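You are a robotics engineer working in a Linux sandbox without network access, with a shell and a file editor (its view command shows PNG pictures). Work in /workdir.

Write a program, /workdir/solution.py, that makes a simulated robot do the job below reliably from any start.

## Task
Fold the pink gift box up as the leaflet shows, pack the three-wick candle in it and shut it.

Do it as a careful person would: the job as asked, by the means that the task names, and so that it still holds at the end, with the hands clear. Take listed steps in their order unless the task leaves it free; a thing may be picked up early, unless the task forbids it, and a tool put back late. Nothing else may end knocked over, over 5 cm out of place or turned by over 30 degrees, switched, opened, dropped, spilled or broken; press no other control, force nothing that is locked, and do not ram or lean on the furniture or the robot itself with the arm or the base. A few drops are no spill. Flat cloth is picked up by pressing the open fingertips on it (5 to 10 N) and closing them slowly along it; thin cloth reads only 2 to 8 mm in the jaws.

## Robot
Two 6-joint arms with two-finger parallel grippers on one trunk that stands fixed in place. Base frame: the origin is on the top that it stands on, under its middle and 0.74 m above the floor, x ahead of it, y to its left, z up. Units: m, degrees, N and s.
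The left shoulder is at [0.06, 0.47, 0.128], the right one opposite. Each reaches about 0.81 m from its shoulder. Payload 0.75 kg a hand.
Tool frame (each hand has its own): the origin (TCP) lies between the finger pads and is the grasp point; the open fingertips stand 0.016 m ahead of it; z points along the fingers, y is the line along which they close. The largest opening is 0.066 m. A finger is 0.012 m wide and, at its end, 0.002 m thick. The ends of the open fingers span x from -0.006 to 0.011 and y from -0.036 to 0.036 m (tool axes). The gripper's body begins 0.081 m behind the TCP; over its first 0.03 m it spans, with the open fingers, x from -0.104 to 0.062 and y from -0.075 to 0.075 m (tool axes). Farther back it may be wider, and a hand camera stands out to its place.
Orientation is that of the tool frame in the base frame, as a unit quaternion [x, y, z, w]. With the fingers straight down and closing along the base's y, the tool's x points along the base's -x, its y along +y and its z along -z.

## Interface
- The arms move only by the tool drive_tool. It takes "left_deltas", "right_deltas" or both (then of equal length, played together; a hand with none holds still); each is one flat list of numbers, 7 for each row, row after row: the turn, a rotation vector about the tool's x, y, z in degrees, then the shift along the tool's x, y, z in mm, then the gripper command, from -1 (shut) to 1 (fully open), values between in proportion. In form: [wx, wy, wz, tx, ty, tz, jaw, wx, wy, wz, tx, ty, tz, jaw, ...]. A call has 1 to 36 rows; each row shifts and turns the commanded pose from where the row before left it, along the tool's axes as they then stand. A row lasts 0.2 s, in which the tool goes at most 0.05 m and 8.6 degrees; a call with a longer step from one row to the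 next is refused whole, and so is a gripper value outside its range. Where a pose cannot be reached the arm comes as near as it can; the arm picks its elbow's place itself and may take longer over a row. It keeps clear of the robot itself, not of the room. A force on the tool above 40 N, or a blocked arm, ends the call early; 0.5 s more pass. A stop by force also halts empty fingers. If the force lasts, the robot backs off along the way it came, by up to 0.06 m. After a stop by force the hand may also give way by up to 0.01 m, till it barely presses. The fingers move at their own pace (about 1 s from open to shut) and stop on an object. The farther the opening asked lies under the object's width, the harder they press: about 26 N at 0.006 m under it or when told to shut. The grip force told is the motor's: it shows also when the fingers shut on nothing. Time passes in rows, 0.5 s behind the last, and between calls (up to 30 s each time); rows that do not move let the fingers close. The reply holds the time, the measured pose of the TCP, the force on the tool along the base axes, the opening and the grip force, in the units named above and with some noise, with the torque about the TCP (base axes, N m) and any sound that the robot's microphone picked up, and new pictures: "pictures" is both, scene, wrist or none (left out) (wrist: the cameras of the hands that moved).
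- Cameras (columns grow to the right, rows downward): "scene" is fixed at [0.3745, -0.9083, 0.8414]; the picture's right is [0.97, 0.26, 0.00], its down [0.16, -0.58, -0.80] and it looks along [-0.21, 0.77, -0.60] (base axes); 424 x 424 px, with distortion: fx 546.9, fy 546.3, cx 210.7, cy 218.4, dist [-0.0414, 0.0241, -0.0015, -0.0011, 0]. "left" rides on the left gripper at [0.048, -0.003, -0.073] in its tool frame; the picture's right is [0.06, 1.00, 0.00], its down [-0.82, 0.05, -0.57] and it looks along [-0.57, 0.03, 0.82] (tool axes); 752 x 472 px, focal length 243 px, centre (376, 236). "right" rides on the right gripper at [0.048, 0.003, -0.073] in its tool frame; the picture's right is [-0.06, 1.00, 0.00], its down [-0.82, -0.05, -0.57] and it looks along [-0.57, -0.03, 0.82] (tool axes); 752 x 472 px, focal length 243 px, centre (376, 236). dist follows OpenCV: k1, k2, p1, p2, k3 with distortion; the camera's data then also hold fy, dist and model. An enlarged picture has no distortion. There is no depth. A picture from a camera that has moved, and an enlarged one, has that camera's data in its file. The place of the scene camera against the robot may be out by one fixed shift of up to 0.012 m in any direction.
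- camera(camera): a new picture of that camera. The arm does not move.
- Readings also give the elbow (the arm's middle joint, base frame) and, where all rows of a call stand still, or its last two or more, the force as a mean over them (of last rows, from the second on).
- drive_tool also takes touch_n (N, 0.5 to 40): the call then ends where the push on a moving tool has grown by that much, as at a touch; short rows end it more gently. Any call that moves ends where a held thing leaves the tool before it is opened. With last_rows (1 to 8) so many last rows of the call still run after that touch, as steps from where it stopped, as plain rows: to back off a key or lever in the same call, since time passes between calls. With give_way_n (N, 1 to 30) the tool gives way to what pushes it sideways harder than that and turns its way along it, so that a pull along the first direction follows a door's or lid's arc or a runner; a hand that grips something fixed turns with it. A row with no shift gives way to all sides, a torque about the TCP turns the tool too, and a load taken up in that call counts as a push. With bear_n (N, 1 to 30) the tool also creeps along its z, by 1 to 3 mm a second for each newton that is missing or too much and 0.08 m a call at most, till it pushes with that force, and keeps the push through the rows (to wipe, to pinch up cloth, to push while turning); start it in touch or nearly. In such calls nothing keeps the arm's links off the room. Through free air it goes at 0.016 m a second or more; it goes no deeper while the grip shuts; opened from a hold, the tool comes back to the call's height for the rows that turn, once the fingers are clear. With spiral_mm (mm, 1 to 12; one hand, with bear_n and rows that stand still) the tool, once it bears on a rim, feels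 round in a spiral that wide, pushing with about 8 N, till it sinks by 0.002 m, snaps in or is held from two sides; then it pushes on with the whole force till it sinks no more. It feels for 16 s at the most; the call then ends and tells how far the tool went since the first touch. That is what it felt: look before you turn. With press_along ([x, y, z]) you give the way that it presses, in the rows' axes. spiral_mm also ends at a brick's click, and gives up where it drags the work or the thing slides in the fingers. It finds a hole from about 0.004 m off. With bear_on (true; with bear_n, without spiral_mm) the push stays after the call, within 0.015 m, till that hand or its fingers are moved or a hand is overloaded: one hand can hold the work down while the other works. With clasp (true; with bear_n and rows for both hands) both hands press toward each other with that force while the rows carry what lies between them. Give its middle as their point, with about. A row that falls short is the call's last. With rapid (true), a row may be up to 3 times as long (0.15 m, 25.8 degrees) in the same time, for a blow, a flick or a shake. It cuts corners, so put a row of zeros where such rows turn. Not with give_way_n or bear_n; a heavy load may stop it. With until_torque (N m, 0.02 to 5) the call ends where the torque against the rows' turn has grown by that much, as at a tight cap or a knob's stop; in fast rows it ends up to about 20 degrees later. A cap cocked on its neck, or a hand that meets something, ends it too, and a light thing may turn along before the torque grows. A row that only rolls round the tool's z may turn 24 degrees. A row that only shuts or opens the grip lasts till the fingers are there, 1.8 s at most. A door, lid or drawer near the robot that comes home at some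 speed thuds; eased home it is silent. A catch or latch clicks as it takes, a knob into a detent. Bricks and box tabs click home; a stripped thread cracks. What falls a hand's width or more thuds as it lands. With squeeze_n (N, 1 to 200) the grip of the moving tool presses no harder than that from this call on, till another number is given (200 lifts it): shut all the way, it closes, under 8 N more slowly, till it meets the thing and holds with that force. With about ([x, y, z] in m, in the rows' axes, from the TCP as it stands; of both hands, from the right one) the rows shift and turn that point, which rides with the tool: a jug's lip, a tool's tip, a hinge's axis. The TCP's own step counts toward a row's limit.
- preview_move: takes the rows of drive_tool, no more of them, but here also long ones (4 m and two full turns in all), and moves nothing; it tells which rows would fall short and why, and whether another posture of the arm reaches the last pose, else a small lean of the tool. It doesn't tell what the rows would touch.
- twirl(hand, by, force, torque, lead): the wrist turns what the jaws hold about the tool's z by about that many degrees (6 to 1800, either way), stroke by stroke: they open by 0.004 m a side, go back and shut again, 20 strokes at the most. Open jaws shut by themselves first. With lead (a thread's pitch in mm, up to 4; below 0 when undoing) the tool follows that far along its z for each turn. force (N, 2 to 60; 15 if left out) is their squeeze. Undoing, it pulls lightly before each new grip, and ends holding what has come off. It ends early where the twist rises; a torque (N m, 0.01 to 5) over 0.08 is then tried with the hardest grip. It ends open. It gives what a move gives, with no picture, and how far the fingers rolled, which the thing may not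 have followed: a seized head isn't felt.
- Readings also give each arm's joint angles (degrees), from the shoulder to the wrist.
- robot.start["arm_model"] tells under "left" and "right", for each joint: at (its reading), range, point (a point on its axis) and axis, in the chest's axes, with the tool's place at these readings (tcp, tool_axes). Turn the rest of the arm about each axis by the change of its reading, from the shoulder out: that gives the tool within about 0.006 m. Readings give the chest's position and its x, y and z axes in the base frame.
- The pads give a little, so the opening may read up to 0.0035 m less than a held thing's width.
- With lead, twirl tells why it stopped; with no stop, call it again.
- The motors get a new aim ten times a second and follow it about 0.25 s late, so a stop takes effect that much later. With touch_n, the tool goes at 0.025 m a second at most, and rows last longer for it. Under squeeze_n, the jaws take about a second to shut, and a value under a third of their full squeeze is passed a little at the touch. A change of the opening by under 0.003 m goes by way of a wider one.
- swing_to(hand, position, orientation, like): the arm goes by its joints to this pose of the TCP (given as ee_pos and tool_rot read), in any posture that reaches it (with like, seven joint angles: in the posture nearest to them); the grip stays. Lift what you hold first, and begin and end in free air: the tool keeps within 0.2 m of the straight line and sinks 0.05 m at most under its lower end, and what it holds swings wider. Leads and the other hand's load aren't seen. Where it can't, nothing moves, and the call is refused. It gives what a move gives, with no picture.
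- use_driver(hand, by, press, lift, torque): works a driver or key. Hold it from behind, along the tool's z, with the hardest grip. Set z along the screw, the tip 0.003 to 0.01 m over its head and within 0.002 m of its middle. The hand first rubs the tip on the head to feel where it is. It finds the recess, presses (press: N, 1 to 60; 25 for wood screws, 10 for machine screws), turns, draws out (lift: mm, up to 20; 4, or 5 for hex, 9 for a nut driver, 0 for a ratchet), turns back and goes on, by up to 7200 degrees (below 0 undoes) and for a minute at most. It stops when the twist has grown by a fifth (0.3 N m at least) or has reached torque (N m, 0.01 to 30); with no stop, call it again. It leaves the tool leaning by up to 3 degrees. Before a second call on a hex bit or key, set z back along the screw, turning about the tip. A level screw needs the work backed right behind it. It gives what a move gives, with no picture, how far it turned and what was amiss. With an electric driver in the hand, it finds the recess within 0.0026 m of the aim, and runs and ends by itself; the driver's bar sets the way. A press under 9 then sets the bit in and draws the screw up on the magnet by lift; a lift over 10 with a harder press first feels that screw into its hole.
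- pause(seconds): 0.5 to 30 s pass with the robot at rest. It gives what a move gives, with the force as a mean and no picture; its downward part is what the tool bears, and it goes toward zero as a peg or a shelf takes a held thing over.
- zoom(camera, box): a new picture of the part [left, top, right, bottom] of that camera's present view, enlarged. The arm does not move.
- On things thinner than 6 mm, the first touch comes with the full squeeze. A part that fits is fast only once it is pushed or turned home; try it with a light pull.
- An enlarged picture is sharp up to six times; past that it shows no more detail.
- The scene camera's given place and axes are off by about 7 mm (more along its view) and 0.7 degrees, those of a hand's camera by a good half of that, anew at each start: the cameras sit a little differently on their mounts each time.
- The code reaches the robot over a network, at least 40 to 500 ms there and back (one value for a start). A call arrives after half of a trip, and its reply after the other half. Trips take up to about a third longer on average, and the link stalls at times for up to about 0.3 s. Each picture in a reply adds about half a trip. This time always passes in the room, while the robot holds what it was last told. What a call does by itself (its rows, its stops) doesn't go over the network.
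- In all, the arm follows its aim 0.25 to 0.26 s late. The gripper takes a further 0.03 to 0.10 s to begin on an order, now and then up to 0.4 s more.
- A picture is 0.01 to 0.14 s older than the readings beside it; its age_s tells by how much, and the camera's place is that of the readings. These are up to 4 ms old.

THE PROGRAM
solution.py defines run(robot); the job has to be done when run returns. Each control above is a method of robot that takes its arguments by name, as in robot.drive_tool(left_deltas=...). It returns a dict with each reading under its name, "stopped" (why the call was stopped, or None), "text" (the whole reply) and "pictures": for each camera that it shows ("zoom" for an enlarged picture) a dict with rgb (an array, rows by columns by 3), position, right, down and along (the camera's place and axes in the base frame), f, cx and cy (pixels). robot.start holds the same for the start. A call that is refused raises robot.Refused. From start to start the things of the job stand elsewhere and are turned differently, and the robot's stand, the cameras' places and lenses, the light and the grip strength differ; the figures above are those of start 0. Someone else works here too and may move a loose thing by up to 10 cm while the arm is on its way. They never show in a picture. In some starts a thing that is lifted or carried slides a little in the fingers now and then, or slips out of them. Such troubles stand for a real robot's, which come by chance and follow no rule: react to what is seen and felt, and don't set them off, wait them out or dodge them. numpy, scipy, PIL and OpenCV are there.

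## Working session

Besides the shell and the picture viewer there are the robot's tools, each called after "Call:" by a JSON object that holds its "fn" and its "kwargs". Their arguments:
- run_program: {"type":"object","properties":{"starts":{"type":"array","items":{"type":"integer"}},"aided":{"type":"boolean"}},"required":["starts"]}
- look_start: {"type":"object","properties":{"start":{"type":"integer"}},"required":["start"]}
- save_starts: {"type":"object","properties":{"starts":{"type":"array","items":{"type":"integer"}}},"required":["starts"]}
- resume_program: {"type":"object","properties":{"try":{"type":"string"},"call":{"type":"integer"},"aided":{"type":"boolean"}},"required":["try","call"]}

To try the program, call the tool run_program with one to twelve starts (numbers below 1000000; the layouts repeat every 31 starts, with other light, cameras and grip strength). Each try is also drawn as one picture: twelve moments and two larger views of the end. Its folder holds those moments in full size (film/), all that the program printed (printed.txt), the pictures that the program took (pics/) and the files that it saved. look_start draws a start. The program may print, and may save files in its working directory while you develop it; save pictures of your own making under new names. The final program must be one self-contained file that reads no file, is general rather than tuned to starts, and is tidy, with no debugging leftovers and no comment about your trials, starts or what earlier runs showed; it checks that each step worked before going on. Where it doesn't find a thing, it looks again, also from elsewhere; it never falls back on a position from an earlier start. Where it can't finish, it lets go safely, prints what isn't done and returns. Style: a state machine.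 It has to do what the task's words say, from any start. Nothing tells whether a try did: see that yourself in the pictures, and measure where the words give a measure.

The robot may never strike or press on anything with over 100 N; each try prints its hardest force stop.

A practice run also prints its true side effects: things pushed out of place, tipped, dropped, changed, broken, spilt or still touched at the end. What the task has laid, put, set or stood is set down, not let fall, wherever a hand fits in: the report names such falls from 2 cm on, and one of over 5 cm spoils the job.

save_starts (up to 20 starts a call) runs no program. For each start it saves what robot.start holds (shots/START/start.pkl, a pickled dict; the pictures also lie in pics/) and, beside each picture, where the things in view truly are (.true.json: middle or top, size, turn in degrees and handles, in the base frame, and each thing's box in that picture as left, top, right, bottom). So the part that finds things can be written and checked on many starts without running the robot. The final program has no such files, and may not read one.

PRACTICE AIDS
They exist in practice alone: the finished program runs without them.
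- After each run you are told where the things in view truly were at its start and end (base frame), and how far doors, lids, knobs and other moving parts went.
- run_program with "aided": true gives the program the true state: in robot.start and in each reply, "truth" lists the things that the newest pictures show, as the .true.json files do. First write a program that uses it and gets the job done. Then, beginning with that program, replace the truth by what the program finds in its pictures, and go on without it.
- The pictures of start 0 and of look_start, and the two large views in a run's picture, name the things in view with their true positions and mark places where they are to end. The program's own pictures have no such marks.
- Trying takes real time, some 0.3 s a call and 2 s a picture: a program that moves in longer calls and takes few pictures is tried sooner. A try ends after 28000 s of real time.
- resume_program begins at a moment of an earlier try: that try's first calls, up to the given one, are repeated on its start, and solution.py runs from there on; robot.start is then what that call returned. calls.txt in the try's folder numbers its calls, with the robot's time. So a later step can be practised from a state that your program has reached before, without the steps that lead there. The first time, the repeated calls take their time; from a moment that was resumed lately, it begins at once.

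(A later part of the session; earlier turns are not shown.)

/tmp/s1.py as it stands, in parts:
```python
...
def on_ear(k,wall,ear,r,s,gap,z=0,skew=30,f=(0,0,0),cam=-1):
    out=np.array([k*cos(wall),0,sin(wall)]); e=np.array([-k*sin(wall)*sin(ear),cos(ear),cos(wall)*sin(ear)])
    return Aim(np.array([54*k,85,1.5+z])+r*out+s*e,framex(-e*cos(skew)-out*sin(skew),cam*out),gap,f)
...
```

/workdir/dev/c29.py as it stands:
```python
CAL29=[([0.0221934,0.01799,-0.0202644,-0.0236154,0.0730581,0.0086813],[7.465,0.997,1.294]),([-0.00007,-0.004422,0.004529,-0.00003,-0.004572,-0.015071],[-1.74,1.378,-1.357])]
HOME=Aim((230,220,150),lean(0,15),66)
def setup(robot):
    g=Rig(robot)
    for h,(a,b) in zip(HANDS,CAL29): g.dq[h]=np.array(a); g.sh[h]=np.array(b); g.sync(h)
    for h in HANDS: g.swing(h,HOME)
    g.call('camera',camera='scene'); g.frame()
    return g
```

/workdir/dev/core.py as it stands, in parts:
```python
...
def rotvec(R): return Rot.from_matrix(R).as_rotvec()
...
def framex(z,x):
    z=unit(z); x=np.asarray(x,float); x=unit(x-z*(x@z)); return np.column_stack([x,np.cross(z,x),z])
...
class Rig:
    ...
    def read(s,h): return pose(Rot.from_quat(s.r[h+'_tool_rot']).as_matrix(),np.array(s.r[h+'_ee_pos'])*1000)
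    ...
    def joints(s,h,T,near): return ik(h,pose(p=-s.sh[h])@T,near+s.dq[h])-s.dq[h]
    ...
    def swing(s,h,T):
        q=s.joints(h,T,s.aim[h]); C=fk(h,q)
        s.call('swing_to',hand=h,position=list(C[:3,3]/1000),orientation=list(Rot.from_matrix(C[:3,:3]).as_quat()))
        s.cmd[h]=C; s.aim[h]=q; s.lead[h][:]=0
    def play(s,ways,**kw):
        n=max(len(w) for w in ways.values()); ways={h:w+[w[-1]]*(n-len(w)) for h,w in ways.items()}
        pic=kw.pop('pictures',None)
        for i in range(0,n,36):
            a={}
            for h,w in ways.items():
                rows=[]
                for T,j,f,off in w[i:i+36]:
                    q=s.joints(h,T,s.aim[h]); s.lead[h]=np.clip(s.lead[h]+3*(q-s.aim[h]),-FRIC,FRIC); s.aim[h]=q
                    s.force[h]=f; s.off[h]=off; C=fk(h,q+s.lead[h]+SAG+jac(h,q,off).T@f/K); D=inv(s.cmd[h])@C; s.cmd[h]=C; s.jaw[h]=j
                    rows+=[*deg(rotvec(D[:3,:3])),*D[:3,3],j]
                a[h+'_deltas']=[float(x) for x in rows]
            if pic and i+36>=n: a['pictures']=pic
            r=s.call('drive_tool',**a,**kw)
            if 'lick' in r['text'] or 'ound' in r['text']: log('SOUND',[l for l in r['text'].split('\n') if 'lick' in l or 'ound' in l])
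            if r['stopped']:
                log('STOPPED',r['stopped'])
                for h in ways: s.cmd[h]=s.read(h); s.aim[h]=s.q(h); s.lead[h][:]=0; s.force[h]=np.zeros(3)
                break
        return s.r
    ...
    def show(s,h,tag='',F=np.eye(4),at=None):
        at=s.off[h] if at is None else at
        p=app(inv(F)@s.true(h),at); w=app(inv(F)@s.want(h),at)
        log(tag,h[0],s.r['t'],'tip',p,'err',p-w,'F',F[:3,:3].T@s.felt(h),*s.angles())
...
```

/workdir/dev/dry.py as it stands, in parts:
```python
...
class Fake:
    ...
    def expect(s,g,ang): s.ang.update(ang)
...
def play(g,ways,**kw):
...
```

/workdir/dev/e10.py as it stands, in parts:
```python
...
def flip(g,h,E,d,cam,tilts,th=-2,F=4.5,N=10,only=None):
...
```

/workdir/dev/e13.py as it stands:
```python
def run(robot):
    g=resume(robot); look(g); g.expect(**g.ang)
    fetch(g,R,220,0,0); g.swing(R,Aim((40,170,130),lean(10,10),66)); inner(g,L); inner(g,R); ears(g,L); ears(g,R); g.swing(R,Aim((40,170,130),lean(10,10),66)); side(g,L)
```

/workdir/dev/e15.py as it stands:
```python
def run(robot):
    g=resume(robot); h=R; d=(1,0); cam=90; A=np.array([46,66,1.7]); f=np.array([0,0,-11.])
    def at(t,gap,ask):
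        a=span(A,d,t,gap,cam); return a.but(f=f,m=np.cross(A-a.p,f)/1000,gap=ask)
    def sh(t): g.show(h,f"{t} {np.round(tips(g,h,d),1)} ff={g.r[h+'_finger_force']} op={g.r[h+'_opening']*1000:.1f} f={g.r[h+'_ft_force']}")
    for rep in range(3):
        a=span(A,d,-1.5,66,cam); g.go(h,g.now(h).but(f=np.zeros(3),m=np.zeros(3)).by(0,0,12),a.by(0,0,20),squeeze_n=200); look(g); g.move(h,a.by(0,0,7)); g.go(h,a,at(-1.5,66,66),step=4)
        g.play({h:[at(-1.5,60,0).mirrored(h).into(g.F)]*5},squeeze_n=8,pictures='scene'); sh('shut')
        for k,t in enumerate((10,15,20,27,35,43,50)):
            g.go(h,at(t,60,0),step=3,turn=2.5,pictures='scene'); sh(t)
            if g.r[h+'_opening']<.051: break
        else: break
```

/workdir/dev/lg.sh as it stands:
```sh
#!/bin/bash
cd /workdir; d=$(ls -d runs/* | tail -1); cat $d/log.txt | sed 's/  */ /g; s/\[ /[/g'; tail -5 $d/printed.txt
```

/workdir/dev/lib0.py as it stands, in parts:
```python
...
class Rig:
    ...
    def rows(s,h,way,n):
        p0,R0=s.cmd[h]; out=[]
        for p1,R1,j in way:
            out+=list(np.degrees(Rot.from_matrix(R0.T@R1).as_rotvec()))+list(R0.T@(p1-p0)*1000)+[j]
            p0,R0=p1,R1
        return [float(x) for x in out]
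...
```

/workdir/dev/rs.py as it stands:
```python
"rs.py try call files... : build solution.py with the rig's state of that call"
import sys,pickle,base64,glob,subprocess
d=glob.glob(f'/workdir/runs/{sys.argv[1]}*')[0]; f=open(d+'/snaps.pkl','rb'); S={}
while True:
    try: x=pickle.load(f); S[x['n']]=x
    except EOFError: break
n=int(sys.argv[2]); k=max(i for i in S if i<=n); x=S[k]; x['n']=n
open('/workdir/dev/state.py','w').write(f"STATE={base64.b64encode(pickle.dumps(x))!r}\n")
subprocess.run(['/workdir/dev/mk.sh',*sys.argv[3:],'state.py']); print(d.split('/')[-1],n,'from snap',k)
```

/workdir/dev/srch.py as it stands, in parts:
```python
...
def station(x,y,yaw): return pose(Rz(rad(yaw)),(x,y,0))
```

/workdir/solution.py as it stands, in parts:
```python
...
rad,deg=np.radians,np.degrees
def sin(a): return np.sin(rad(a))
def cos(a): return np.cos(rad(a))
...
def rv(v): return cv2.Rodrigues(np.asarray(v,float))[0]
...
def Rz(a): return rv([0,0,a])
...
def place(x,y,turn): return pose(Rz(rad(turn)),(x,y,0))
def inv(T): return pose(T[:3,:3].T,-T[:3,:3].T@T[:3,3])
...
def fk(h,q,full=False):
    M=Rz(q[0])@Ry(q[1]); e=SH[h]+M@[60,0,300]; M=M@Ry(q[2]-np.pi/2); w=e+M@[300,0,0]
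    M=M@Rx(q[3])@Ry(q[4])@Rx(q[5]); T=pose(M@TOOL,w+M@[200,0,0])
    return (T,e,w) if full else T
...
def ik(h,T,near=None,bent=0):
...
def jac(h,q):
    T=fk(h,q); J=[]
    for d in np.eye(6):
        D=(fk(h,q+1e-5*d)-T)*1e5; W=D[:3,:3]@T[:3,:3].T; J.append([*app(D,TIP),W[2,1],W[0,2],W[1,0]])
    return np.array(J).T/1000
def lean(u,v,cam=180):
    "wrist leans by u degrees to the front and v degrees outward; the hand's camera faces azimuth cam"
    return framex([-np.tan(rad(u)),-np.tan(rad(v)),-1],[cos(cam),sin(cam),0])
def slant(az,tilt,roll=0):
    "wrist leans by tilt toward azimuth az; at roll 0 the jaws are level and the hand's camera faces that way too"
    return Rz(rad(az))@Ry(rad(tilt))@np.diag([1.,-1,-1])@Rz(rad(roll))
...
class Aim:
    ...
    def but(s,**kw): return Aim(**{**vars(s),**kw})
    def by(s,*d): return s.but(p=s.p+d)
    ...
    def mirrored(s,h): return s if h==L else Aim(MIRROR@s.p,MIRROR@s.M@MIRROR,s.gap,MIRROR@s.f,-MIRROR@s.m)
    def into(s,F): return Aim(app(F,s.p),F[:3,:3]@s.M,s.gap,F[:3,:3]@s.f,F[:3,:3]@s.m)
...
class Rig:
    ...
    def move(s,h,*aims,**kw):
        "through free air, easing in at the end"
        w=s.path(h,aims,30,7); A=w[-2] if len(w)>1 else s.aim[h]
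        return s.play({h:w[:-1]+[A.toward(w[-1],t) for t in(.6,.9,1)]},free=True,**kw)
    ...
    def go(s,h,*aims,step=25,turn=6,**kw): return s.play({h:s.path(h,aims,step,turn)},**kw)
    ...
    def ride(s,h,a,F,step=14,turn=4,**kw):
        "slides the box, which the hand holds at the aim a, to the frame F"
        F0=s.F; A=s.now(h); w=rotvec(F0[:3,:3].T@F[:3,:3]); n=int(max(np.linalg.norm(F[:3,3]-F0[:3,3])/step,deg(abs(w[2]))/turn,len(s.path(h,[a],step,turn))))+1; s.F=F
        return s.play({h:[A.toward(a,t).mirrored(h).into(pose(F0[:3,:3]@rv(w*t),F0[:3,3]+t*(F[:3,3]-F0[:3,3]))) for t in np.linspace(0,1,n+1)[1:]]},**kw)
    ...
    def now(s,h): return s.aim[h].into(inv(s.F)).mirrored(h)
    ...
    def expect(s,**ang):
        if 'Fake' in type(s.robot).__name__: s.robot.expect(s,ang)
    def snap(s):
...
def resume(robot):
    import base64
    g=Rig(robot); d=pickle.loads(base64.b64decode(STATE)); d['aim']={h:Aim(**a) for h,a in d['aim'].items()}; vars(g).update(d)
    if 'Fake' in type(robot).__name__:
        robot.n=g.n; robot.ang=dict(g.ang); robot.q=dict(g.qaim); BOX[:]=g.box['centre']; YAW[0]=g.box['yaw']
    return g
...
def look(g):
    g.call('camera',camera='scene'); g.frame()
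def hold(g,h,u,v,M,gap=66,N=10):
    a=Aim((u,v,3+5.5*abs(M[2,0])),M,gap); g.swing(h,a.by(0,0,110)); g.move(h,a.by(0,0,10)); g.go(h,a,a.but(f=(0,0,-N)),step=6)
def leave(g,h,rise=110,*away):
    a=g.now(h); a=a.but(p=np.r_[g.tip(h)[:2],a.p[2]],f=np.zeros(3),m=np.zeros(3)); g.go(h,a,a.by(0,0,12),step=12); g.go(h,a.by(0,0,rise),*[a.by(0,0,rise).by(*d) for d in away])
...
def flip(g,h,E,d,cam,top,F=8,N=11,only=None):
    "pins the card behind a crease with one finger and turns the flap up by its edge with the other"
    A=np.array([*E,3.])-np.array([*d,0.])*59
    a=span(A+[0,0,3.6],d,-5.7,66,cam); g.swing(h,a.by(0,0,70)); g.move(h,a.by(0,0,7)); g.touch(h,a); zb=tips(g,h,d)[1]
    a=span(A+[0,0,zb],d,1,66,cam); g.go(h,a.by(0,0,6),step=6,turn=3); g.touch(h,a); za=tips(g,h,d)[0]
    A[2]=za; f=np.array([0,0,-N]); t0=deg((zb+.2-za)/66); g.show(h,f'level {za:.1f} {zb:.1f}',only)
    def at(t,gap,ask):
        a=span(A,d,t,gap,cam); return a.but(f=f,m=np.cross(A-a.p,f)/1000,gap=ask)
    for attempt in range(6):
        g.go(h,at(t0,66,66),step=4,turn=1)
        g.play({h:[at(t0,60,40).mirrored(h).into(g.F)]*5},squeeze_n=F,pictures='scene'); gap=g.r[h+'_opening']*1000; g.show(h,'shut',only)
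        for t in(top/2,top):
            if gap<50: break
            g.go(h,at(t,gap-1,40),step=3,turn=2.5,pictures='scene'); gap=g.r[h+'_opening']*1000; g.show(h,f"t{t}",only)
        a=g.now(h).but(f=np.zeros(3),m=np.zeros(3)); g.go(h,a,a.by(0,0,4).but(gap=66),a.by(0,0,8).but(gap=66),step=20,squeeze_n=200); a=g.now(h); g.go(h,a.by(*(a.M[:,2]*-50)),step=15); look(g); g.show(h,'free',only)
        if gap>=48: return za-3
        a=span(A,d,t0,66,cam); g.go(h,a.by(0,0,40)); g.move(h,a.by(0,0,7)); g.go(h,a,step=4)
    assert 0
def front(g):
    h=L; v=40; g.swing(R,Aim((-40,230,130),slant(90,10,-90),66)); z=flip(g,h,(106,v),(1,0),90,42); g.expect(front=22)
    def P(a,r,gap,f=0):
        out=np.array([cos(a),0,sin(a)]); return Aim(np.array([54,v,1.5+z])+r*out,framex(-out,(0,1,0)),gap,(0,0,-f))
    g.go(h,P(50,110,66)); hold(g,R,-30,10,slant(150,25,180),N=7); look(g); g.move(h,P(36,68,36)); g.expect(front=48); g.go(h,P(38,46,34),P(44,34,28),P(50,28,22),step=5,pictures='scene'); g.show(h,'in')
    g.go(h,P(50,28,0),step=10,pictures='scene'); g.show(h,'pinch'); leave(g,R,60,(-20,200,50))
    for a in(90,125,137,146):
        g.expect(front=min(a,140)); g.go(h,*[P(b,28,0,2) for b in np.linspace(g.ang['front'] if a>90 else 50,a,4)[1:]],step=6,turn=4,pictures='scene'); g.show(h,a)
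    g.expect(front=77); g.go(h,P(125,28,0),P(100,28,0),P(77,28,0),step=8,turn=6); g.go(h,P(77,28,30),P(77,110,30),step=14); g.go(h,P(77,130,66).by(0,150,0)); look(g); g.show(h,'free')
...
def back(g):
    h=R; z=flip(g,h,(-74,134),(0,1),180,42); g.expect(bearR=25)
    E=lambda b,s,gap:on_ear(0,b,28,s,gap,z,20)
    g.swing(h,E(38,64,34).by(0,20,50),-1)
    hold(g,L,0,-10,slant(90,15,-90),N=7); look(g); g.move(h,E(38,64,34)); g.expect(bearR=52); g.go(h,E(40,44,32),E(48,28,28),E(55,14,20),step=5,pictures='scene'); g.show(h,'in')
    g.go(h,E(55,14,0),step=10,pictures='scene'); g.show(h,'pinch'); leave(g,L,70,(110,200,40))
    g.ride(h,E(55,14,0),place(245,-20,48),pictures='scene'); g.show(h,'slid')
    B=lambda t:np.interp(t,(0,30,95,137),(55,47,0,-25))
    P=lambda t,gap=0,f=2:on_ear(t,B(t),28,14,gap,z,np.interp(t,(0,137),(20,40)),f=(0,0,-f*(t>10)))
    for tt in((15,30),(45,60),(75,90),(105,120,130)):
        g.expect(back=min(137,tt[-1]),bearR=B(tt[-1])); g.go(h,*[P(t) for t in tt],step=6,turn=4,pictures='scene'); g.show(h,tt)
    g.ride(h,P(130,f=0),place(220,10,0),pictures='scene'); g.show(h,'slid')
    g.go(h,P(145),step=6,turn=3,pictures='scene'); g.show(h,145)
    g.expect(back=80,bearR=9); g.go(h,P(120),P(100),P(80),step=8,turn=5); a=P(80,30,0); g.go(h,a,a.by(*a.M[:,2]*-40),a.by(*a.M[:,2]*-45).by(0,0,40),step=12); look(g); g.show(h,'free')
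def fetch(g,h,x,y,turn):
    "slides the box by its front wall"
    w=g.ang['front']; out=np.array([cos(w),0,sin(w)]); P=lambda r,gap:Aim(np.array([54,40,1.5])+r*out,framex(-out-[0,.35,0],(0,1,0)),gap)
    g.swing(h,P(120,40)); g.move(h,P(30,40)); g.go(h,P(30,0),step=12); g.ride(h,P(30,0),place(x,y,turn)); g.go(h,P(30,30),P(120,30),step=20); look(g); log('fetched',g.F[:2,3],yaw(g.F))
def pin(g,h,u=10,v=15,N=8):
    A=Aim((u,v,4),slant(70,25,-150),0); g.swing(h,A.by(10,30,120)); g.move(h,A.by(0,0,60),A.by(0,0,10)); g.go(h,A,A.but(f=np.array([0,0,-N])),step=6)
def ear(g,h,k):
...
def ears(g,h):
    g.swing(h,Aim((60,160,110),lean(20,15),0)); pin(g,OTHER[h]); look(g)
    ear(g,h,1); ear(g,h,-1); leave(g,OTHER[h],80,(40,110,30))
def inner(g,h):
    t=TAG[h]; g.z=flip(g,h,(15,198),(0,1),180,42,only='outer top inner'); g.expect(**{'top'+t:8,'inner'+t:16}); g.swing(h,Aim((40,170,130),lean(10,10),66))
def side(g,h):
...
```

View /workdir/runs/043_start29/film.png

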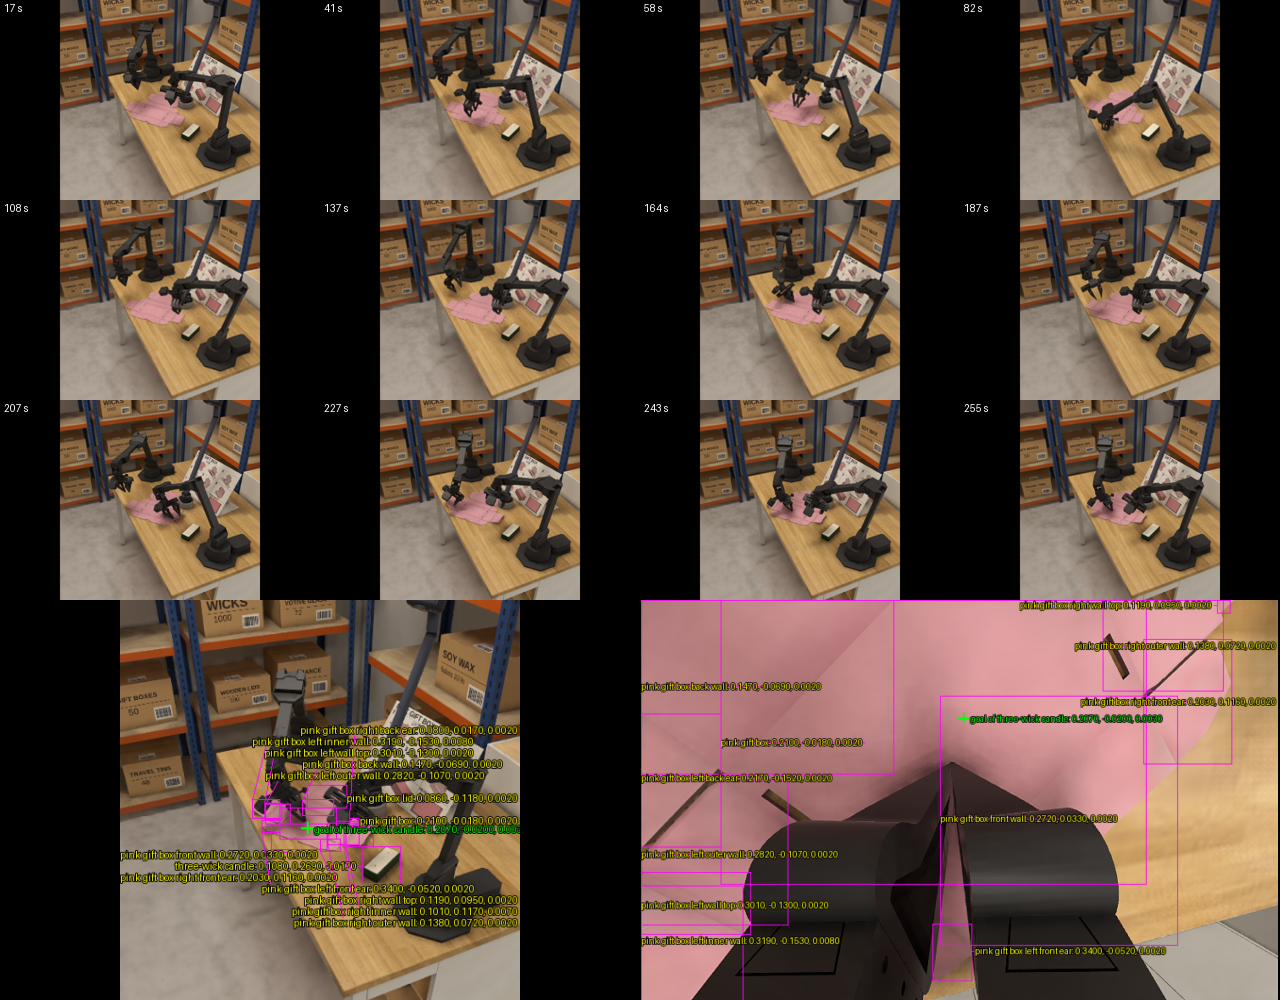

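```bash
cd /workdir; paste <(head -84 runs/042*/calls.txt) <(head -84 runs/043*/calls.txt) | awk '{d=($2-p)-($6-q); p=$2;q=$6; if (d>0.25||d<-0.25) print $0,d}'; sed -n 22,24p runs/042*/calls.txt
```

```text
23 37.0 s drive_tool	23 35.9 s drive_tool 0.8
32 54.5 s drive_tool	32 52.8 s drive_tool 0.5
33 61.4 s drive_tool	33 54.7 s drive_tool 5
42 79.9 s drive_tool	42 72.5 s drive_tool 0.5
49 100.1 s drive_tool	49 87.7 s drive_tool 5
55 118.2 s drive_tool	55 106.0 s drive_tool -0.3
66 135.8 s drive_tool	66 124.0 s drive_tool -0.5
67 139.0 s drive_tool	67 126.7 s drive_tool 0.5
68 141.0 s drive_tool	68 129.3 s drive_tool -0.6
73 154.3 s drive_tool	73 142.1 s drive_tool 0.5
74 161.3 s drive_tool	74 144.6 s drive_tool 4.5
75 163.2 s drive_tool	75 146.1 s drive_tool 0.4
81 181.3 s drive_tool	81 163.8 s drive_tool 0.3
22 34.7 s drive_tool
23 37.0 s drive_tool
24 40.0 s drive_tool
```

```bash
cd /workdir/dev
python3 - <<'E'
s=open('mot.py').read()
old=s[s.index("        n=max(len(w) for w in ways.values()); ways={h:w+"):s.index("            if pic and i+36>=n")]
new='''        n=max(len(w) for w in ways.values()); ways={h:w+[w[-1]]*(n-len(w)) for h,w in ways.items()}
        pic=kw.pop('pictures',None); free=kw.pop('free',False); run={h:np.zeros(6) for h in ways}; rows={h:[] for h in ways}
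        for i in range(n):
            D={}
            for h,w in ways.items():
                a=w[i]; q=s.joints(h,a); d=q-s.qaim[h]; s.lead[h]=np.clip(s.lead[h]+d/rad(.12),0,1)
                if a.f[2]<-4.5: s.lead[h][1:3]=jac(h,q)[2,1:3]<0
                run[h]=np.where(d*run[h]<0,0,run[h])+d; s.qaim[h]=q; s.aim[h]=a; lo,hi=s.band[h]
                C=fk(h,q+lo+(hi-lo)*s.lead[h]+jac(h,q).T@np.r_[a.f,a.m]/K); D[h]=inv(s.cmd[h])@C; s.cmd[h]=C
            k=int(max(max(np.linalg.norm(T[:3,3])/48,deg(np.linalg.norm(rotvec(T[:3,:3])))/8.4) for T in D.values()))+1
            for h,T in D.items():
                w=rotvec(T[:3,:3])/k; rows[h]+=[[*deg(w),*rv(-w*j)@T[:3,3]/k,np.clip(s.aim[h].gap/33-1,-1,1)] for j in range(k)]
        n=len(rows[h])
        for i in range(0,n,36):
            args={h+'_deltas':[float(x) for row in rows[h][i:i+36] for x in row] for h in ways}
'''
s=s.replace(old,new); open('mot.py','w').write(s)
s=open('st.py').read()
old=s[s.index("        for t in(top/2,top):"):s.index("a=g.now(h); g.go(h,a.by(*(a.M[:,2]*-50))")]
new='''        if gap>50: g.go(h,at(top/2,gap-1,40),at(top,gap-3,40),step=9,turn=6,pictures='scene'); gap=g.r[h+'_opening']*1000; g.show(h,"top",only)
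        a=g.now(h).but(f=np.zeros(3),m=np.zeros(3),gap=66); g.play({h:[b.mirrored(h).into(g.F) for b in(a,a,a.by(0,0,4),a.by(0,0,8))]},squeeze_n=200); '''
s=s.replace(old,new); open('st.py','w').write(s)
open('e13.py','w').write('''def run(robot):
    g=resume(robot); look(g); g.expect(**g.ang)
    front(g); back(g)
    fetch(g,R,220,0,0); g.swing(R,Aim((40,170,130),lean(10,10),66)); inner(g,L); inner(g,R); ears(g,L); ears(g,R); g.swing(R,Aim((40,170,130),lean(10,10),66)); side(g,L)
''')
E
cat e12.py e14.py e15.py | head -20; python3 rs.py 032 11 mot.py geo.py c29.py st.py e13.py; python3 dry.py  | head -30
```

```text
def run(robot):
    g=resume(robot); h=R
    g.go(h,g.now(h).but(f=np.zeros(3)).by(20,0,50))
    M=slant(25,35,-90+25); P=lambda u,w,f=(0,0,0):Aim((u,30,w),M,0,f)
    g.move(h,P(120,60),P(118,8)); g.go(h,P(116,4),step=2); g.show(h,'low')
    g.work(h,P(98,4),step=3,pictures='scene'); g.show(h,f'under {force(g,h)}')
    for a in(20,40,60,75,90,110,130,150,165,180):
        r=40; g.work(h,P(54+r*cos(a)+1.5*sin(a),1.5+r*sin(a)-1.5*cos(a)+2*(a>140)),step=4,pictures='scene'); g.show(h,f'{a} {force(g,h)}'); g.expect(front=a)
    g.go(h,g.now(h).but(f=np.array([0,0,-8.])),pictures='scene'); g.show(h,'press'); g.zoomat((30,0,20),110)
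    g.work(h,*[P(54+42*cos(a)+3,3+42*sin(a)) for a in(150,120,90,60)],step=5,pictures='scene'); g.show(h,'back')
    M=slant(90,20,-90)
    g.go(h,P(90,90),P(35,90),P(35,40),pictures='scene'); g.show(h,'free')
    for a in(70,45,20,0):
        g.work(h,P(54+40*cos(a)-6*sin(a),5+40*sin(a)),step=5,pictures='scene'); g.show(h,f'{a} {force(g,h)}')
    g.work(h,*[P(54+40*cos(a)-8,6+40*sin(a)) for a in(30,60,90,120)],step=8,pictures='scene'); g.show(h,'rev')
def run(robot):
    g=setup(robot); h=R; s=-1
    for name,M,gap,N in(('vert open',slant(0,0),66,8),('closed inplane',slant(90,18,-90),0,8),('closed level',slant(90,18,0),0,8),('open level',slant(90,25,0),30,8),('open level',slant(90,25,0),30,15),('vert closed',slant(90,0),0,8)):
        a=Aim((0,0,3+5.5*abs(M[2,0])),M,gap); g.move(h,a.by(0,0,10)); a=a.but(f=np.array([0,0,-N])); g.go(h,a,step=5); look(g); p0=g.tip(h)
        a=g.now(h); g.go(h,a.by(s*45,0,0),step=8,pictures='scene'); g.show(h,f'{name} hand {g.tip(h)-p0} f {force(g,h)}')
032_start29 11 from snap 10
  swing right [  71.    6.  106.   -1.   44. -178.]
#27 line 220 hold r:lim5=-3
#28 line 220 hold r:lim5=-2
#32 line 263 front l:shank/front=-2
#33 line 222 leave r:lim5=-2 l:shank/front=-2
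#34 line 222 leave r:lim5=-3 r:jump=-356 l:shank/front=-2
#35 line 265 front l:shank/front=-0
#36 line 265 front l:shank/front=-0
#38 line 265 front l:shank/front=-0
#40 line 265 front l:rail/table=5 l:shank/front=-5 l:rail/back=2
#41 line 266 front l:shank/front=-0
#63 line 276 back r:shank/bearR=-2
#64 line 222 leave r:shank/bearR=-2
#65 line 222 leave r:shank/bearR=-2
#66 line 277 back r:shank/bearR=-2
#67 line 281 back r:shank/bearR=-0
#68 line 281 back r:shank/bearR=-1
#69 line 281 back r:shank/bearR=-1
#70 line 281 back r:shank/bearR=-1
#71 line 282 back r:shank/bearR=-1
#72 line 283 back r:shank/bearR=-6
#73 line 284 back r:shank/bearR=-1
  swing right [ 34.  89.  13.  81. 126. -14.]
#77 line 288 fetch r:lim1=-20 r:lim4=2 r:straight=13 r:rail/table=-73 r:cam/table=-10 r:motor/table=-28 r:d405/table=-23 r:wrist/table=-30 r:jump=-15
#78 line 288 fetch r:lim1=-11 r:lim4=8 r:straight=31 r:rail/table=-73 r:cam/table=-10 r:motor/table=-28 r:d405/table=-23 r:wrist/table=-30
#79 line 288 fetch r:lim1=-10 r:lim4=8 r:straight=34 r:rail/table=-73 r:cam/table=-10 r:motor/table=-28 r:d405/table=-23 r:wrist/table=-30
#80 line 288 fetch r:lim1=-19 r:lim4=0 r:straight=13 r:rail/table=-73 r:cam/table=-10 r:motor/table=-28 r:d405/table=-23 r:wrist/table=-30 r:jump=-19
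#114 line 300 ear Lrail/Rrail=3 l:shank/front=-7 l:shank/fearL=-5
#115 line 301 ear Lrail/Rrail=12
#117 line 298 ear l:rail/table=8 l:d405/table=12 l:shank/outerL=-2 l:shank/innerL=-1
```

```bash
cd /workdir/dev; python3 - <<'E'
s=open('st.py').read()
s=s.replace("hold(g,R,-30,10,slant(150,25,180),N=7)","pin(g,R,-15,25,7,slant(110,25,-120))")
s=s.replace("hold(g,L,0,-10,slant(90,15,-90),N=7)","pin(g,L,5,0,7)")
s=s.replace("def pin(g,h,u=10,v=15,N=8):\n    A=Aim((u,v,4),slant(70,25,-150),0)","def pin(g,h,u=10,v=15,N=8,M=slant(70,25,-150)):\n    A=Aim((u,v,4),M,0)")
open('st.py','w').write(s)
s=open('mot.py').read()
s=s.replace("s.robot.expect(s,ang)","s.robot.expect(s,ang); s.ang.update(ang)")
open('mot.py','w').write(s)
E
python3 rs.py 032 11 mot.py geo.py c29.py st.py e13.py; python3 dry.py  | grep -v "^[^:]*\(shank/[a-zA-Z]*=-\?[0-9] *\|[lr]:\)*$" | head -30
```

```text
032_start29 11 from snap 10
#38 line 265 front l:rail/table=5 l:shank/front=-5 l:rail/back=2
```

Call:
{"fn": "resume_program", "kwargs": {"try": "032_start29", "call": 11, "aided": true}}

```text
start 29: the program crashed; ended at 121 s after 62 calls; force stops 1, the hardest at 40 N; side effects: none; picture: runs/044_start29/film.png
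truly, at the start (base frame, m): pink gift box middle [0.222, -0.014, 0.002], turned 89.0 degrees; three-wick candle middle [0.108, 0.269, 0.017], turned 28.0 degrees; pink gift box inside top [0.218, -0.014, 0.003], turned 89.0 degrees; pink gift box left front ear middle [0.3, -0.123, 0.002], turned to -0.0 degrees (shut 90.0, open 0.0); pink gift box front wall middle [0.302, -0.014, 0.002], turned to 0.0 degrees (shut 90.0, open 0.0); pink gift box left outer wall middle [0.22, -0.129, 0.002], turned to -0.0 degrees (shut 90.0, open 0.0); pink gift box left wall top middle [0.22, -0.158, 0.002], turned to 0.0 degrees (shut 90.0, open 0.0); pink gift box right front ear middle [0.302, 0.094, 0.002], turned to -0.0 degrees (shut 90.0, open 0.0); pink gift box left inner wall middle [0.22, -0.188, 0.002], turned to 0.0 degrees (shut 90.0, open 0.0); pink gift box left back ear middle [0.141, -0.121, 0.002], turned to 0.0 degrees (shut 90.0, open 0.0); pink gift box right outer wall middle [0.223, 0.101, 0.002], turned to -0.0 degrees (shut 90.0, open 0.0); pink gift box back wall middle [0.141, -0.013, 0.002], turned to -0.0 degrees (shut 90.0, open 0.0); pink gift box right inner wall middle [0.223, 0.161, 0.002], turned to 0.0 degrees (shut 90.0, open 0.0); pink gift box right wall top middle [0.223, 0.131, 0.002], turned to 0.0 degrees (shut 90.0, open 0.0); pink gift box right back ear middle [0.143, 0.096, 0.002], turned to 0.0 degrees (shut 90.0, open 0.0); pink gift box left lid wing middle [0.06, -0.108, 0.002], turned to 0.0 degrees (shut 90.0, open 0.0)
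truly, at the end (base frame, m): pink gift box middle [0.2, -0.02, 0.002], turned 136.0 degrees; three-wick candle middle [0.108, 0.269, 0.017], turned 28.0 degrees; pink gift box inside top [0.197, -0.023, 0.003], turned 136.0 degrees; pink gift box front wall middle [0.255, 0.037, 0.002], turned to 0.3 degrees (shut 90.0, open 0.0); pink gift box right front ear middle [0.177, 0.112, 0.002], turned to 0.1 degrees (shut 90.0, open 0.0); pink gift box right outer wall middle [0.117, 0.06, 0.002], turned to 0.4 degrees (shut 90.0, open 0.0); pink gift box right wall top middle [0.096, 0.081, 0.002], turned to 0.2 degrees (shut 90.0, open 0.0); pink gift box left front ear middle [0.333, -0.039, 0.002], turned to 0.6 degrees (shut 90.0, open 0.0); pink gift box left inner wall middle [0.325, -0.142, 0.002], turned to -0.1 degrees (shut 90.0, open 0.0); pink gift box right inner wall middle [0.075, 0.101, 0.002], turned to 0.0 degrees (shut 90.0, open 0.0); pink gift box back wall middle [0.143, -0.078, 0.002], turned to -0.0 degrees (shut 90.0, open 0.0); pink gift box left wall top middle [0.303, -0.121, 0.002], turned to -0.0 degrees (shut 90.0, open 0.0); pink gift box left outer wall middle [0.282, -0.1, 0.002], turned to 0.2 degrees (shut 90.0, open 0.0); pink gift box right back ear middle [0.067, -0.001, 0.002], turned to 0.6 degrees (shut 90.0, open 0.0); pink gift box left back ear middle [0.222, -0.152, 0.002], turned to 0.1 degrees (shut 90.0, open 0.0); pink gift box left lid wing middle [0.157, -0.202, 0.002], turned to 0.4 degrees (shut 90.0, open 0.0)
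truly, parts that move: pink gift box left front ear turns from 90 (shut) to 0 (open) degrees: -0 at the start, -0 to 0.6 on the way, 0.6 at the end; pink gift box front wall turns from 90 (shut) to 0 (open) degrees: 0 at the start, 0 to 0.8 on the way, 0.3 at the end; pink gift box left outer wall turns from 90 (shut) to 0 (open) degrees: -0 at the start, -0 to 0.5 on the way, 0.2 at the end; pink gift box left wall top turns from 90 (shut) to 0 (open) degrees: 0 at the start, 0 to 0.7 on the way, -0 at the end; pink gift box right front ear turns from 90 (shut) to 0 (open) degrees: -0 at the start, -0 to 0.1 on the way, 0.1 at the end; pink gift box left inner wall turns from 90 (shut) to 0 (open) degrees: 0 at the start, -0.1 to 0 on the way, -0.1 at the end; pink gift box left back ear turns from 90 (shut) to 0 (open) degrees: 0 at the start, 0 to 0.1 on the way, 0.1 at the end; pink gift box right outer wall turns from 90 (shut) to 0 (open) degrees: -0 at the start, -0 to 1 on the way, 0.4 at the end
Traceback (most recent call last):
  File "solution.py", line 324, in run
    front(g); back(g)
    ~~~~~^^^
  File "solution.py", line 259, in front
    h=L; v=40; g.swing(R,Aim((-40,230,130),slant(90,10,-90),66)); z=flip(g,h,(106,v),(1,0),90,42); g.expect(front=22)
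                                                                    ~~~~^^^^^^^^^^^^^^^^^^^^^^^^^
  File "solution.py", line 257, in flip
    assert 0
           ^
AssertionError
```

```bash
cd /workdir/dev; ./lg.sh
```

```text
#19 level 0.1 -2.2 l [81 42 1] e [0.6 2.3 -0.7] g64 |0,0,2 y0 t0
#21 shut l [78 42 -1] e [1.1 2.4 -0.2] g59 |1,-1,2 y0 t0
#22 top l [61 49 12] e [-7.1 8.8 -7. ] g38 |-1,3,2 y2 t0
#25 free l [37 41 60] e [-1.2 0.3 -3.7] g66 |0,0,2 y0 t0
#30 shut l [78 40 -1] e [1.3 0.3 0. ] g60 |1,-1,2 y0 t0
#31 top l [60 48 12] e [-8.4 8. -6.9] g39 outerL1 |-2,6,2 y2 t0
#34 free l [39 37 61] e [-0.1 -0.2 -3. ] g66 |0,0,2 y0 t0
#39 shut l [78 40 -1] e [1.3 0.1 -0.5] g60 |1,1,2 y0 t0
#40 top l [61 47 13] e [-7.3 7.5 -6.6] g39 outerL1 |-0,6,2 y1 t0
STOPPED stopped in row 2 (left hand): the force on the tool passed its limit at 40 N (the readings
#43 free l [38 39 63] e [-1.2 -1. 4.2] g66 |0,0,2 y0 t0
#48 shut l [80 41 -1] e [3.1 1.2 0. ] g57 |1,1,2 y0 t0
#49 top l [62 48 14] e [-5.4 7.9 -4.4] g43 |-4,5,2 y2 t0
#52 free l [40 36 69] e [-1. -1.4 5.6] g66 |0,0,2 y0 t0
#57 shut l [81 40 -1] e [3.9 0.1 -0.1] g57 |2,1,2 y0 t0
#58 top l [63 46 14] e [-3.7 6.4 -4.6] g42 |-3,4,2 y2 t0
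#61 free l [41 37 68] e [-1.2 -1.5 4.9] g66 |0,0,2 y0 t0
#66 shut l [79 42 -1] e [2.4 1.6 -0.1] g59 |1,0,2 y0 t0
#67 top l [63 46 12] e [-5. 6.3 -6.4] g39 |-1,3,2 y1 t0
#70 free l [39 41 66] e [-0.6 -0.1 2.1] g66 |0,0,2 y0 t0
                                                                    ~~~~^^^^^^^^^^^^^^^^^^^^^^^^^
  File "solution.py", line 257, in flip
    assert 0
           ^
AssertionError
```

```bash
cd /workdir/dev
python3 - <<'E'
s=open('st.py').read()
s=s.replace("""g.go(h,at(top/2,gap-1,40),at(top,gap-3,40),step=9,turn=6,pictures='scene')""","""g.go(h,at(top/2,gap-1,40),at(top,gap-3,40),step=3,turn=2.5,pictures='scene')""")
a=s.index('def front(g):'); b=s.index('def fetch(')
s=s[:a]+'''def on_ear(k,wall,ear,r,s,gap,z=0,skew=30,f=(0,0,0)):
    "fingers astride an ear, their tips r from the wall's crease and s from the ear's"
    out=np.array([k*cos(wall),0,sin(wall)]); e=np.array([-k*sin(wall)*sin(ear),cos(ear),cos(wall)*sin(ear)])
    return Aim(np.array([54*k,85,1.5+z])+r*out+s*e,framex(-e*cos(skew)-out*sin(skew),-out),gap,f)
def wall(g,h,k):
    name='front' if k>0 else 'back'; ear=name[0]+'ear'+TAG[h]; X=lambda w,e:g.expect(**{name:w,ear:e})
    z=flip(g,h,(74*k,134),(0,1),180,42); X(0,22)
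    E=lambda b,s,gap:on_ear(k,0,b,28,s,gap,z,20)
    g.swing(h,E(38,64,34).by(0,20,50),-1 if k<0 else 1)
    pin(g,OTHER[h],5,0,7); look(g); g.move(h,E(38,64,34)); X(0,52); g.go(h,E(40,44,32),E(48,28,28),E(55,14,20),step=5,pictures='scene'); g.show(h,'in')
    g.go(h,E(55,14,0),step=10,pictures='scene'); g.show(h,'pinch'); leave(g,OTHER[h],70,(80,160,40))
    if k<0: g.ride(h,E(55,14,0),place(245,-20,48),pictures='scene'); g.show(h,'slid')
    B=lambda t:np.interp(t,(0,30,95,137),(55,47,0,-25))
    P=lambda t,gap=0,f=2:on_ear(k,t,B(t),28,14,gap,z,np.interp(t,(0,137),(20,40)),f=(0,0,-f*(t>10)))
    for tt in((15,30,45,60),(75,90,105,120,130)):
        X(min(137,tt[-1]),B(tt[-1])); g.go(h,*[P(t) for t in tt],step=6,turn=4,pictures='scene'); g.show(h,tt)
    g.ride(h,P(130,f=0),place(205 if k<0 else 220,0,0),pictures='scene'); g.show(h,'slid')
    g.go(h,P(147),step=6,turn=3,pictures='scene'); g.show(h,147)
    X(80,9); g.go(h,P(120),P(100),P(80),step=8,turn=5); a=P(80,30,0); g.go(h,a,a.by(*a.M[:,2]*-40),a.by(*a.M[:,2]*-45).by(0,0,40),step=12); look(g); g.show(h,'free')
'''+s[b:]
open('st.py','w').write(s)
open('e13.py','w').write('''def run(robot):
    g=resume(robot); look(g); g.expect(**g.ang); g.swing(L,Aim((60,200,130),lean(10,10),66))
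    wall(g,R,-1); wall(g,R,1)
    g.swing(R,Aim((40,170,130),lean(10,10),66)); inner(g,L); inner(g,R); ears(g,L); ears(g,R); g.swing(R,Aim((40,170,130),lean(10,10),66)); side(g,L)
''')
E
cat > dr.sh <<'E'
python3 /workdir/dev/dry.py "$@" | sed -E 's/ [lr]:shank\/[a-zA-Z]+=-?[0-4]\b//g' | grep -vE "^#[0-9]+ line [0-9]+ [a-z_<>]+$"
E
chmod +x dr.sh; python3 rs.py 032 11 mot.py geo.py c29.py st.py e13.py; ./dr.sh q | head -50
```

```text
032_start29 11 from snap 10
  swing left [ -71.  -20.  128.   -6.   55. -107.]
  swing right [ 58.   9. 106.   6.  64.  17.]
  swing right [  26.    1.  134. -111.  -59.  -50.]
  swing left [ -72.    5.  105.    2.   41. -152.]
#39 line 275 wall r:shank/bearR=-5
#41 line 276 wall r:elbow=-154
  swing right [56. 14. 98.  4. 63. 56.]
#52 line 254 flip r:lim4=-7 r:straight=21 r:lim1=5
  swing right [ 27.  11. 119.  63.  67. -18.]
  swing left [-63.  10.  99. -21.  52. -93.]
#65 line 273 wall r:lim5=-3 r:jump=-356 r:d405/wingR=4
#66 line 274 wall r:d405/wingR=4
#67 line 275 wall r:lim3=-3 r:jump=-352 r:shank/fearR=-5 r:d405/wingR=-9
#68 line 276 wall r:jump=-351 r:lim3=4 r:lim5=-4
  swing right [ 47.   2. 104.  15.  74.  43.]
  swing left [-59.  -1. 119.  -2.  53. -57.]
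  swing left [-50.   0. 107. -13.  68. -44.]
  swing right [ 57.   1. 116.   4.  58.  56.]
  swing right [ 47.   2. 104.  15.  74.  43.]
  swing left [-43.   8. 103. -23.  71. -32.]
  swing right [57. 11. 97. 23. 59. 88.]
#103 line 292 ear Lrail/Rrail=15
  swing right [ 41.  10. 100.  24.  77.  32.]
  swing left [-60.   9. 100. -22.  53. -89.]
  swing right [ 47.   2. 104.  15.  74.  43.]
  swing left [-30.  -8. 138. -50.  56.   8.]
  swing right [57. 11. 97. 23. 59. 88.]
#144 line 311 side Lrail/Rrail=12
#145 line 311 side Lrail/Rrail=10 Lrail/Rcam=14
#146 line 311 side Lrail/Rrail=11 Lrail/Rcam=15
#147 line 311 side Lrail/Rrail=13
#149 line 313 side Lrail/Rrail=14
calls 151 time 298
```

```bash
cd /workdir/dev; cat > t.py <<'E'
exec(open('/workdir/dev/srch.py').read())
B=lambda t:np.interp(t,(0,30,95,137),(55,47,0,-25))
def trace(k,F,flipcam,bent,sk=(20,40)):
    q=None; o=[]
    for t in range(0,148,7):
        a=on_ear(k,t,B(t),28,14,0,0,np.interp(t,(0,137),sk))
        if flipcam: a=a.but(M=a.M@Rz(np.pi))
        T=a.mirrored(R).into(F).T(); q=ik(R,T,q,bent if q is None else 0); o.append(q)
    return deg(np.unwrap(np.array(o),axis=0))
for st in((205,0,0),(215,20,15),(220,10,30),(230,0,45),(205,30,-15),(215,40,-30)):
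  for fc in(0,1):
    for bent in(1,-1):
        d=trace(1,station(*st),fc,bent)
        if abs(d[:,3]).max()<172 and abs(d[:,5]).max()<172: print(st,fc,bent,'el',d[:,2].max().round(),'q4',d[[0,10,-1],3].round(),'q5',abs(d[:,4]).min().round(),'q6',d[[0,10,-1],5].round())
E
python3 t.py
```

```text
(215, 40, -30) 0 1 el 142.0 q4 [74. 40. 94.] q5 4.0 q6 [  11.    0. -125.]
(215, 40, -30) 1 1 el 142.0 q4 [  74. -140.  -88.] q5 4.0 q6 [-168.    2. -124.]
(215, 40, -30) 1 -1 el 142.0 q4 [-106. -140.  -88.] q5 4.0 q6 [  12.    2. -124.]
```

```bash
cd /workdir/dev; sed -i 's/        if abs(d\[:,3\]).max()<172 and abs(d\[:,5\]).max()<172: print/        if bent==1: print/' t.py; cat >> t.py <<'E'
print('back')
for st in((245,-20,48),(205,0,0),(205,20,15)):
    d=trace(-1,station(*st),0,1); print(st,'el',d[:,2].max().round(),'q4',d[[0,10,-1],3].round(),'q5',abs(d[:,4]).min().round(),'q6',d[[0,10,-1],5].round())
E
python3 t.py
```

```text
(205, 0, 0) 0 1 el 143.0 q4 [ 51. 117. 189.] q5 16.0 q6 [   1. -123. -262.]
(205, 0, 0) 1 1 el 144.0 q4 [ 51. 119.   5.] q5 17.0 q6 [-179. -306. -259.]
(215, 20, 15) 0 1 el 133.0 q4 [ 42.  88. 129.] q5 23.0 q6 [   2. -106. -223.]
(215, 20, 15) 1 1 el 132.0 q4 [ 43.  89. 127.] q5 24.0 q6 [-178. -288. -401.]
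(220, 10, 30) 0 1 el 122.0 q4 [37. 70. 93.] q5 35.0 q6 [  -0.  -99. -203.]
(220, 10, 30) 1 1 el 121.0 q4 [37. 71. 92.] q5 36.0 q6 [179.  79. -23.]
(230, 0, 45) 0 1 el 107.0 q4 [36. 59. 72.] q5 49.0 q6 [   3.  -94. -196.]
(230, 0, 45) 1 1 el 105.0 q4 [36. 59. 71.] q5 50.0 q6 [-177. -276. -375.]
(205, 30, -15) 0 1 el 143.0 q4 [ 61. 167. 245.] q5 10.0 q6 [   7. -149. -294.]
(205, 30, -15) 1 1 el 144.0 q4 [ 62. 169. 242.] q5 9.0 q6 [-172. -331. -472.]
(215, 40, -30) 0 1 el 142.0 q4 [74. 40. 94.] q5 4.0 q6 [  11.    0. -125.]
(215, 40, -30) 1 1 el 142.0 q4 [  74. -140.  -88.] q5 4.0 q6 [-168.    2. -124.]
back
(245, -20, 48) el 131.0 q4 [64. 52. 39.] q5 40.0 q6 [126. 202. 301.]
(205, 0, 0) el 149.0 q4 [-86. -51. -98.] q5 2.0 q6 [ -2.   2. 121.]
(205, 20, 15) el 141.0 q4 [-134.  -85. -116.] q5 3.0 q6 [ 23.  16. 126.]
```

```bash
cd /workdir/dev; cat > t.py <<'E'
exec(open('/workdir/dev/srch.py').read())
for st in((215,20,15),(220,10,30),(230,0,45)):
  F=station(*st); print(st)
  for t,b in((0,38),(0,55),(147,-25),(147,-10)):
    o=[]
    for sk in(-15,0,20,40,55):
        a=on_ear(1,t,b,28,14,0,0,sk); o.append(deg(ik(R,a.mirrored(R).into(F).T(),bent=1))[3:].round().astype(int).tolist())
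    print('  ',t,b,o)
E
python3 t.py
```

```text
(215, 20, 15)
   0 38 [[103, 34, -55], [76, 48, -33], [60, 71, -19], [54, 95, -10], [56, 116, 1]]
   0 55 [[54, 22, -7], [46, 43, -1], [42, 70, 2], [43, 97, 8], [51, 121, 20]]
   147 -25 [[78, 85, 166], [84, 69, 163], [98, 47, 157], [129, 23, 137], [-159, 15, 76]]
   147 -10 [[91, 90, 151], [101, 76, 146], [121, 59, 138], [155, 41, 122], [-163, 32, 94]]
(220, 10, 30)
   0 38 [[79, 46, -43], [62, 62, -28], [52, 87, -15], [55, 120, 5], [57, 132, 5]]
   0 55 [[50, 36, -16], [41, 58, -8], [37, 87, 0], [43, 122, 14], [47, 133, 15]]
   147 -25 [[67, 98, 175], [69, 82, 171], [76, 59, 166], [93, 35, 157], [126, 18, 131]]
   147 -10 [[79, 99, 164], [83, 84, 159], [96, 65, 152], [118, 45, 140], [149, 31, 120]]
(230, 0, 45)
   0 38 [[64, 60, -36], [53, 79, -24], [51, 113, -3], [50, 129, -3], [49, 141, -4]]
   0 55 [[45, 52, -22], [37, 74, -12], [36, 113, 3], [37, 129, 3], [38, 141, 3]]
   147 -25 [[65, 116, -171], [60, 98, 179], [63, 74, 172], [72, 49, 164], [89, 31, 153]]
   147 -10 [[74, 113, 179], [73, 97, 171], [78, 75, 163], [91, 54, 155], [110, 38, 143]]
```

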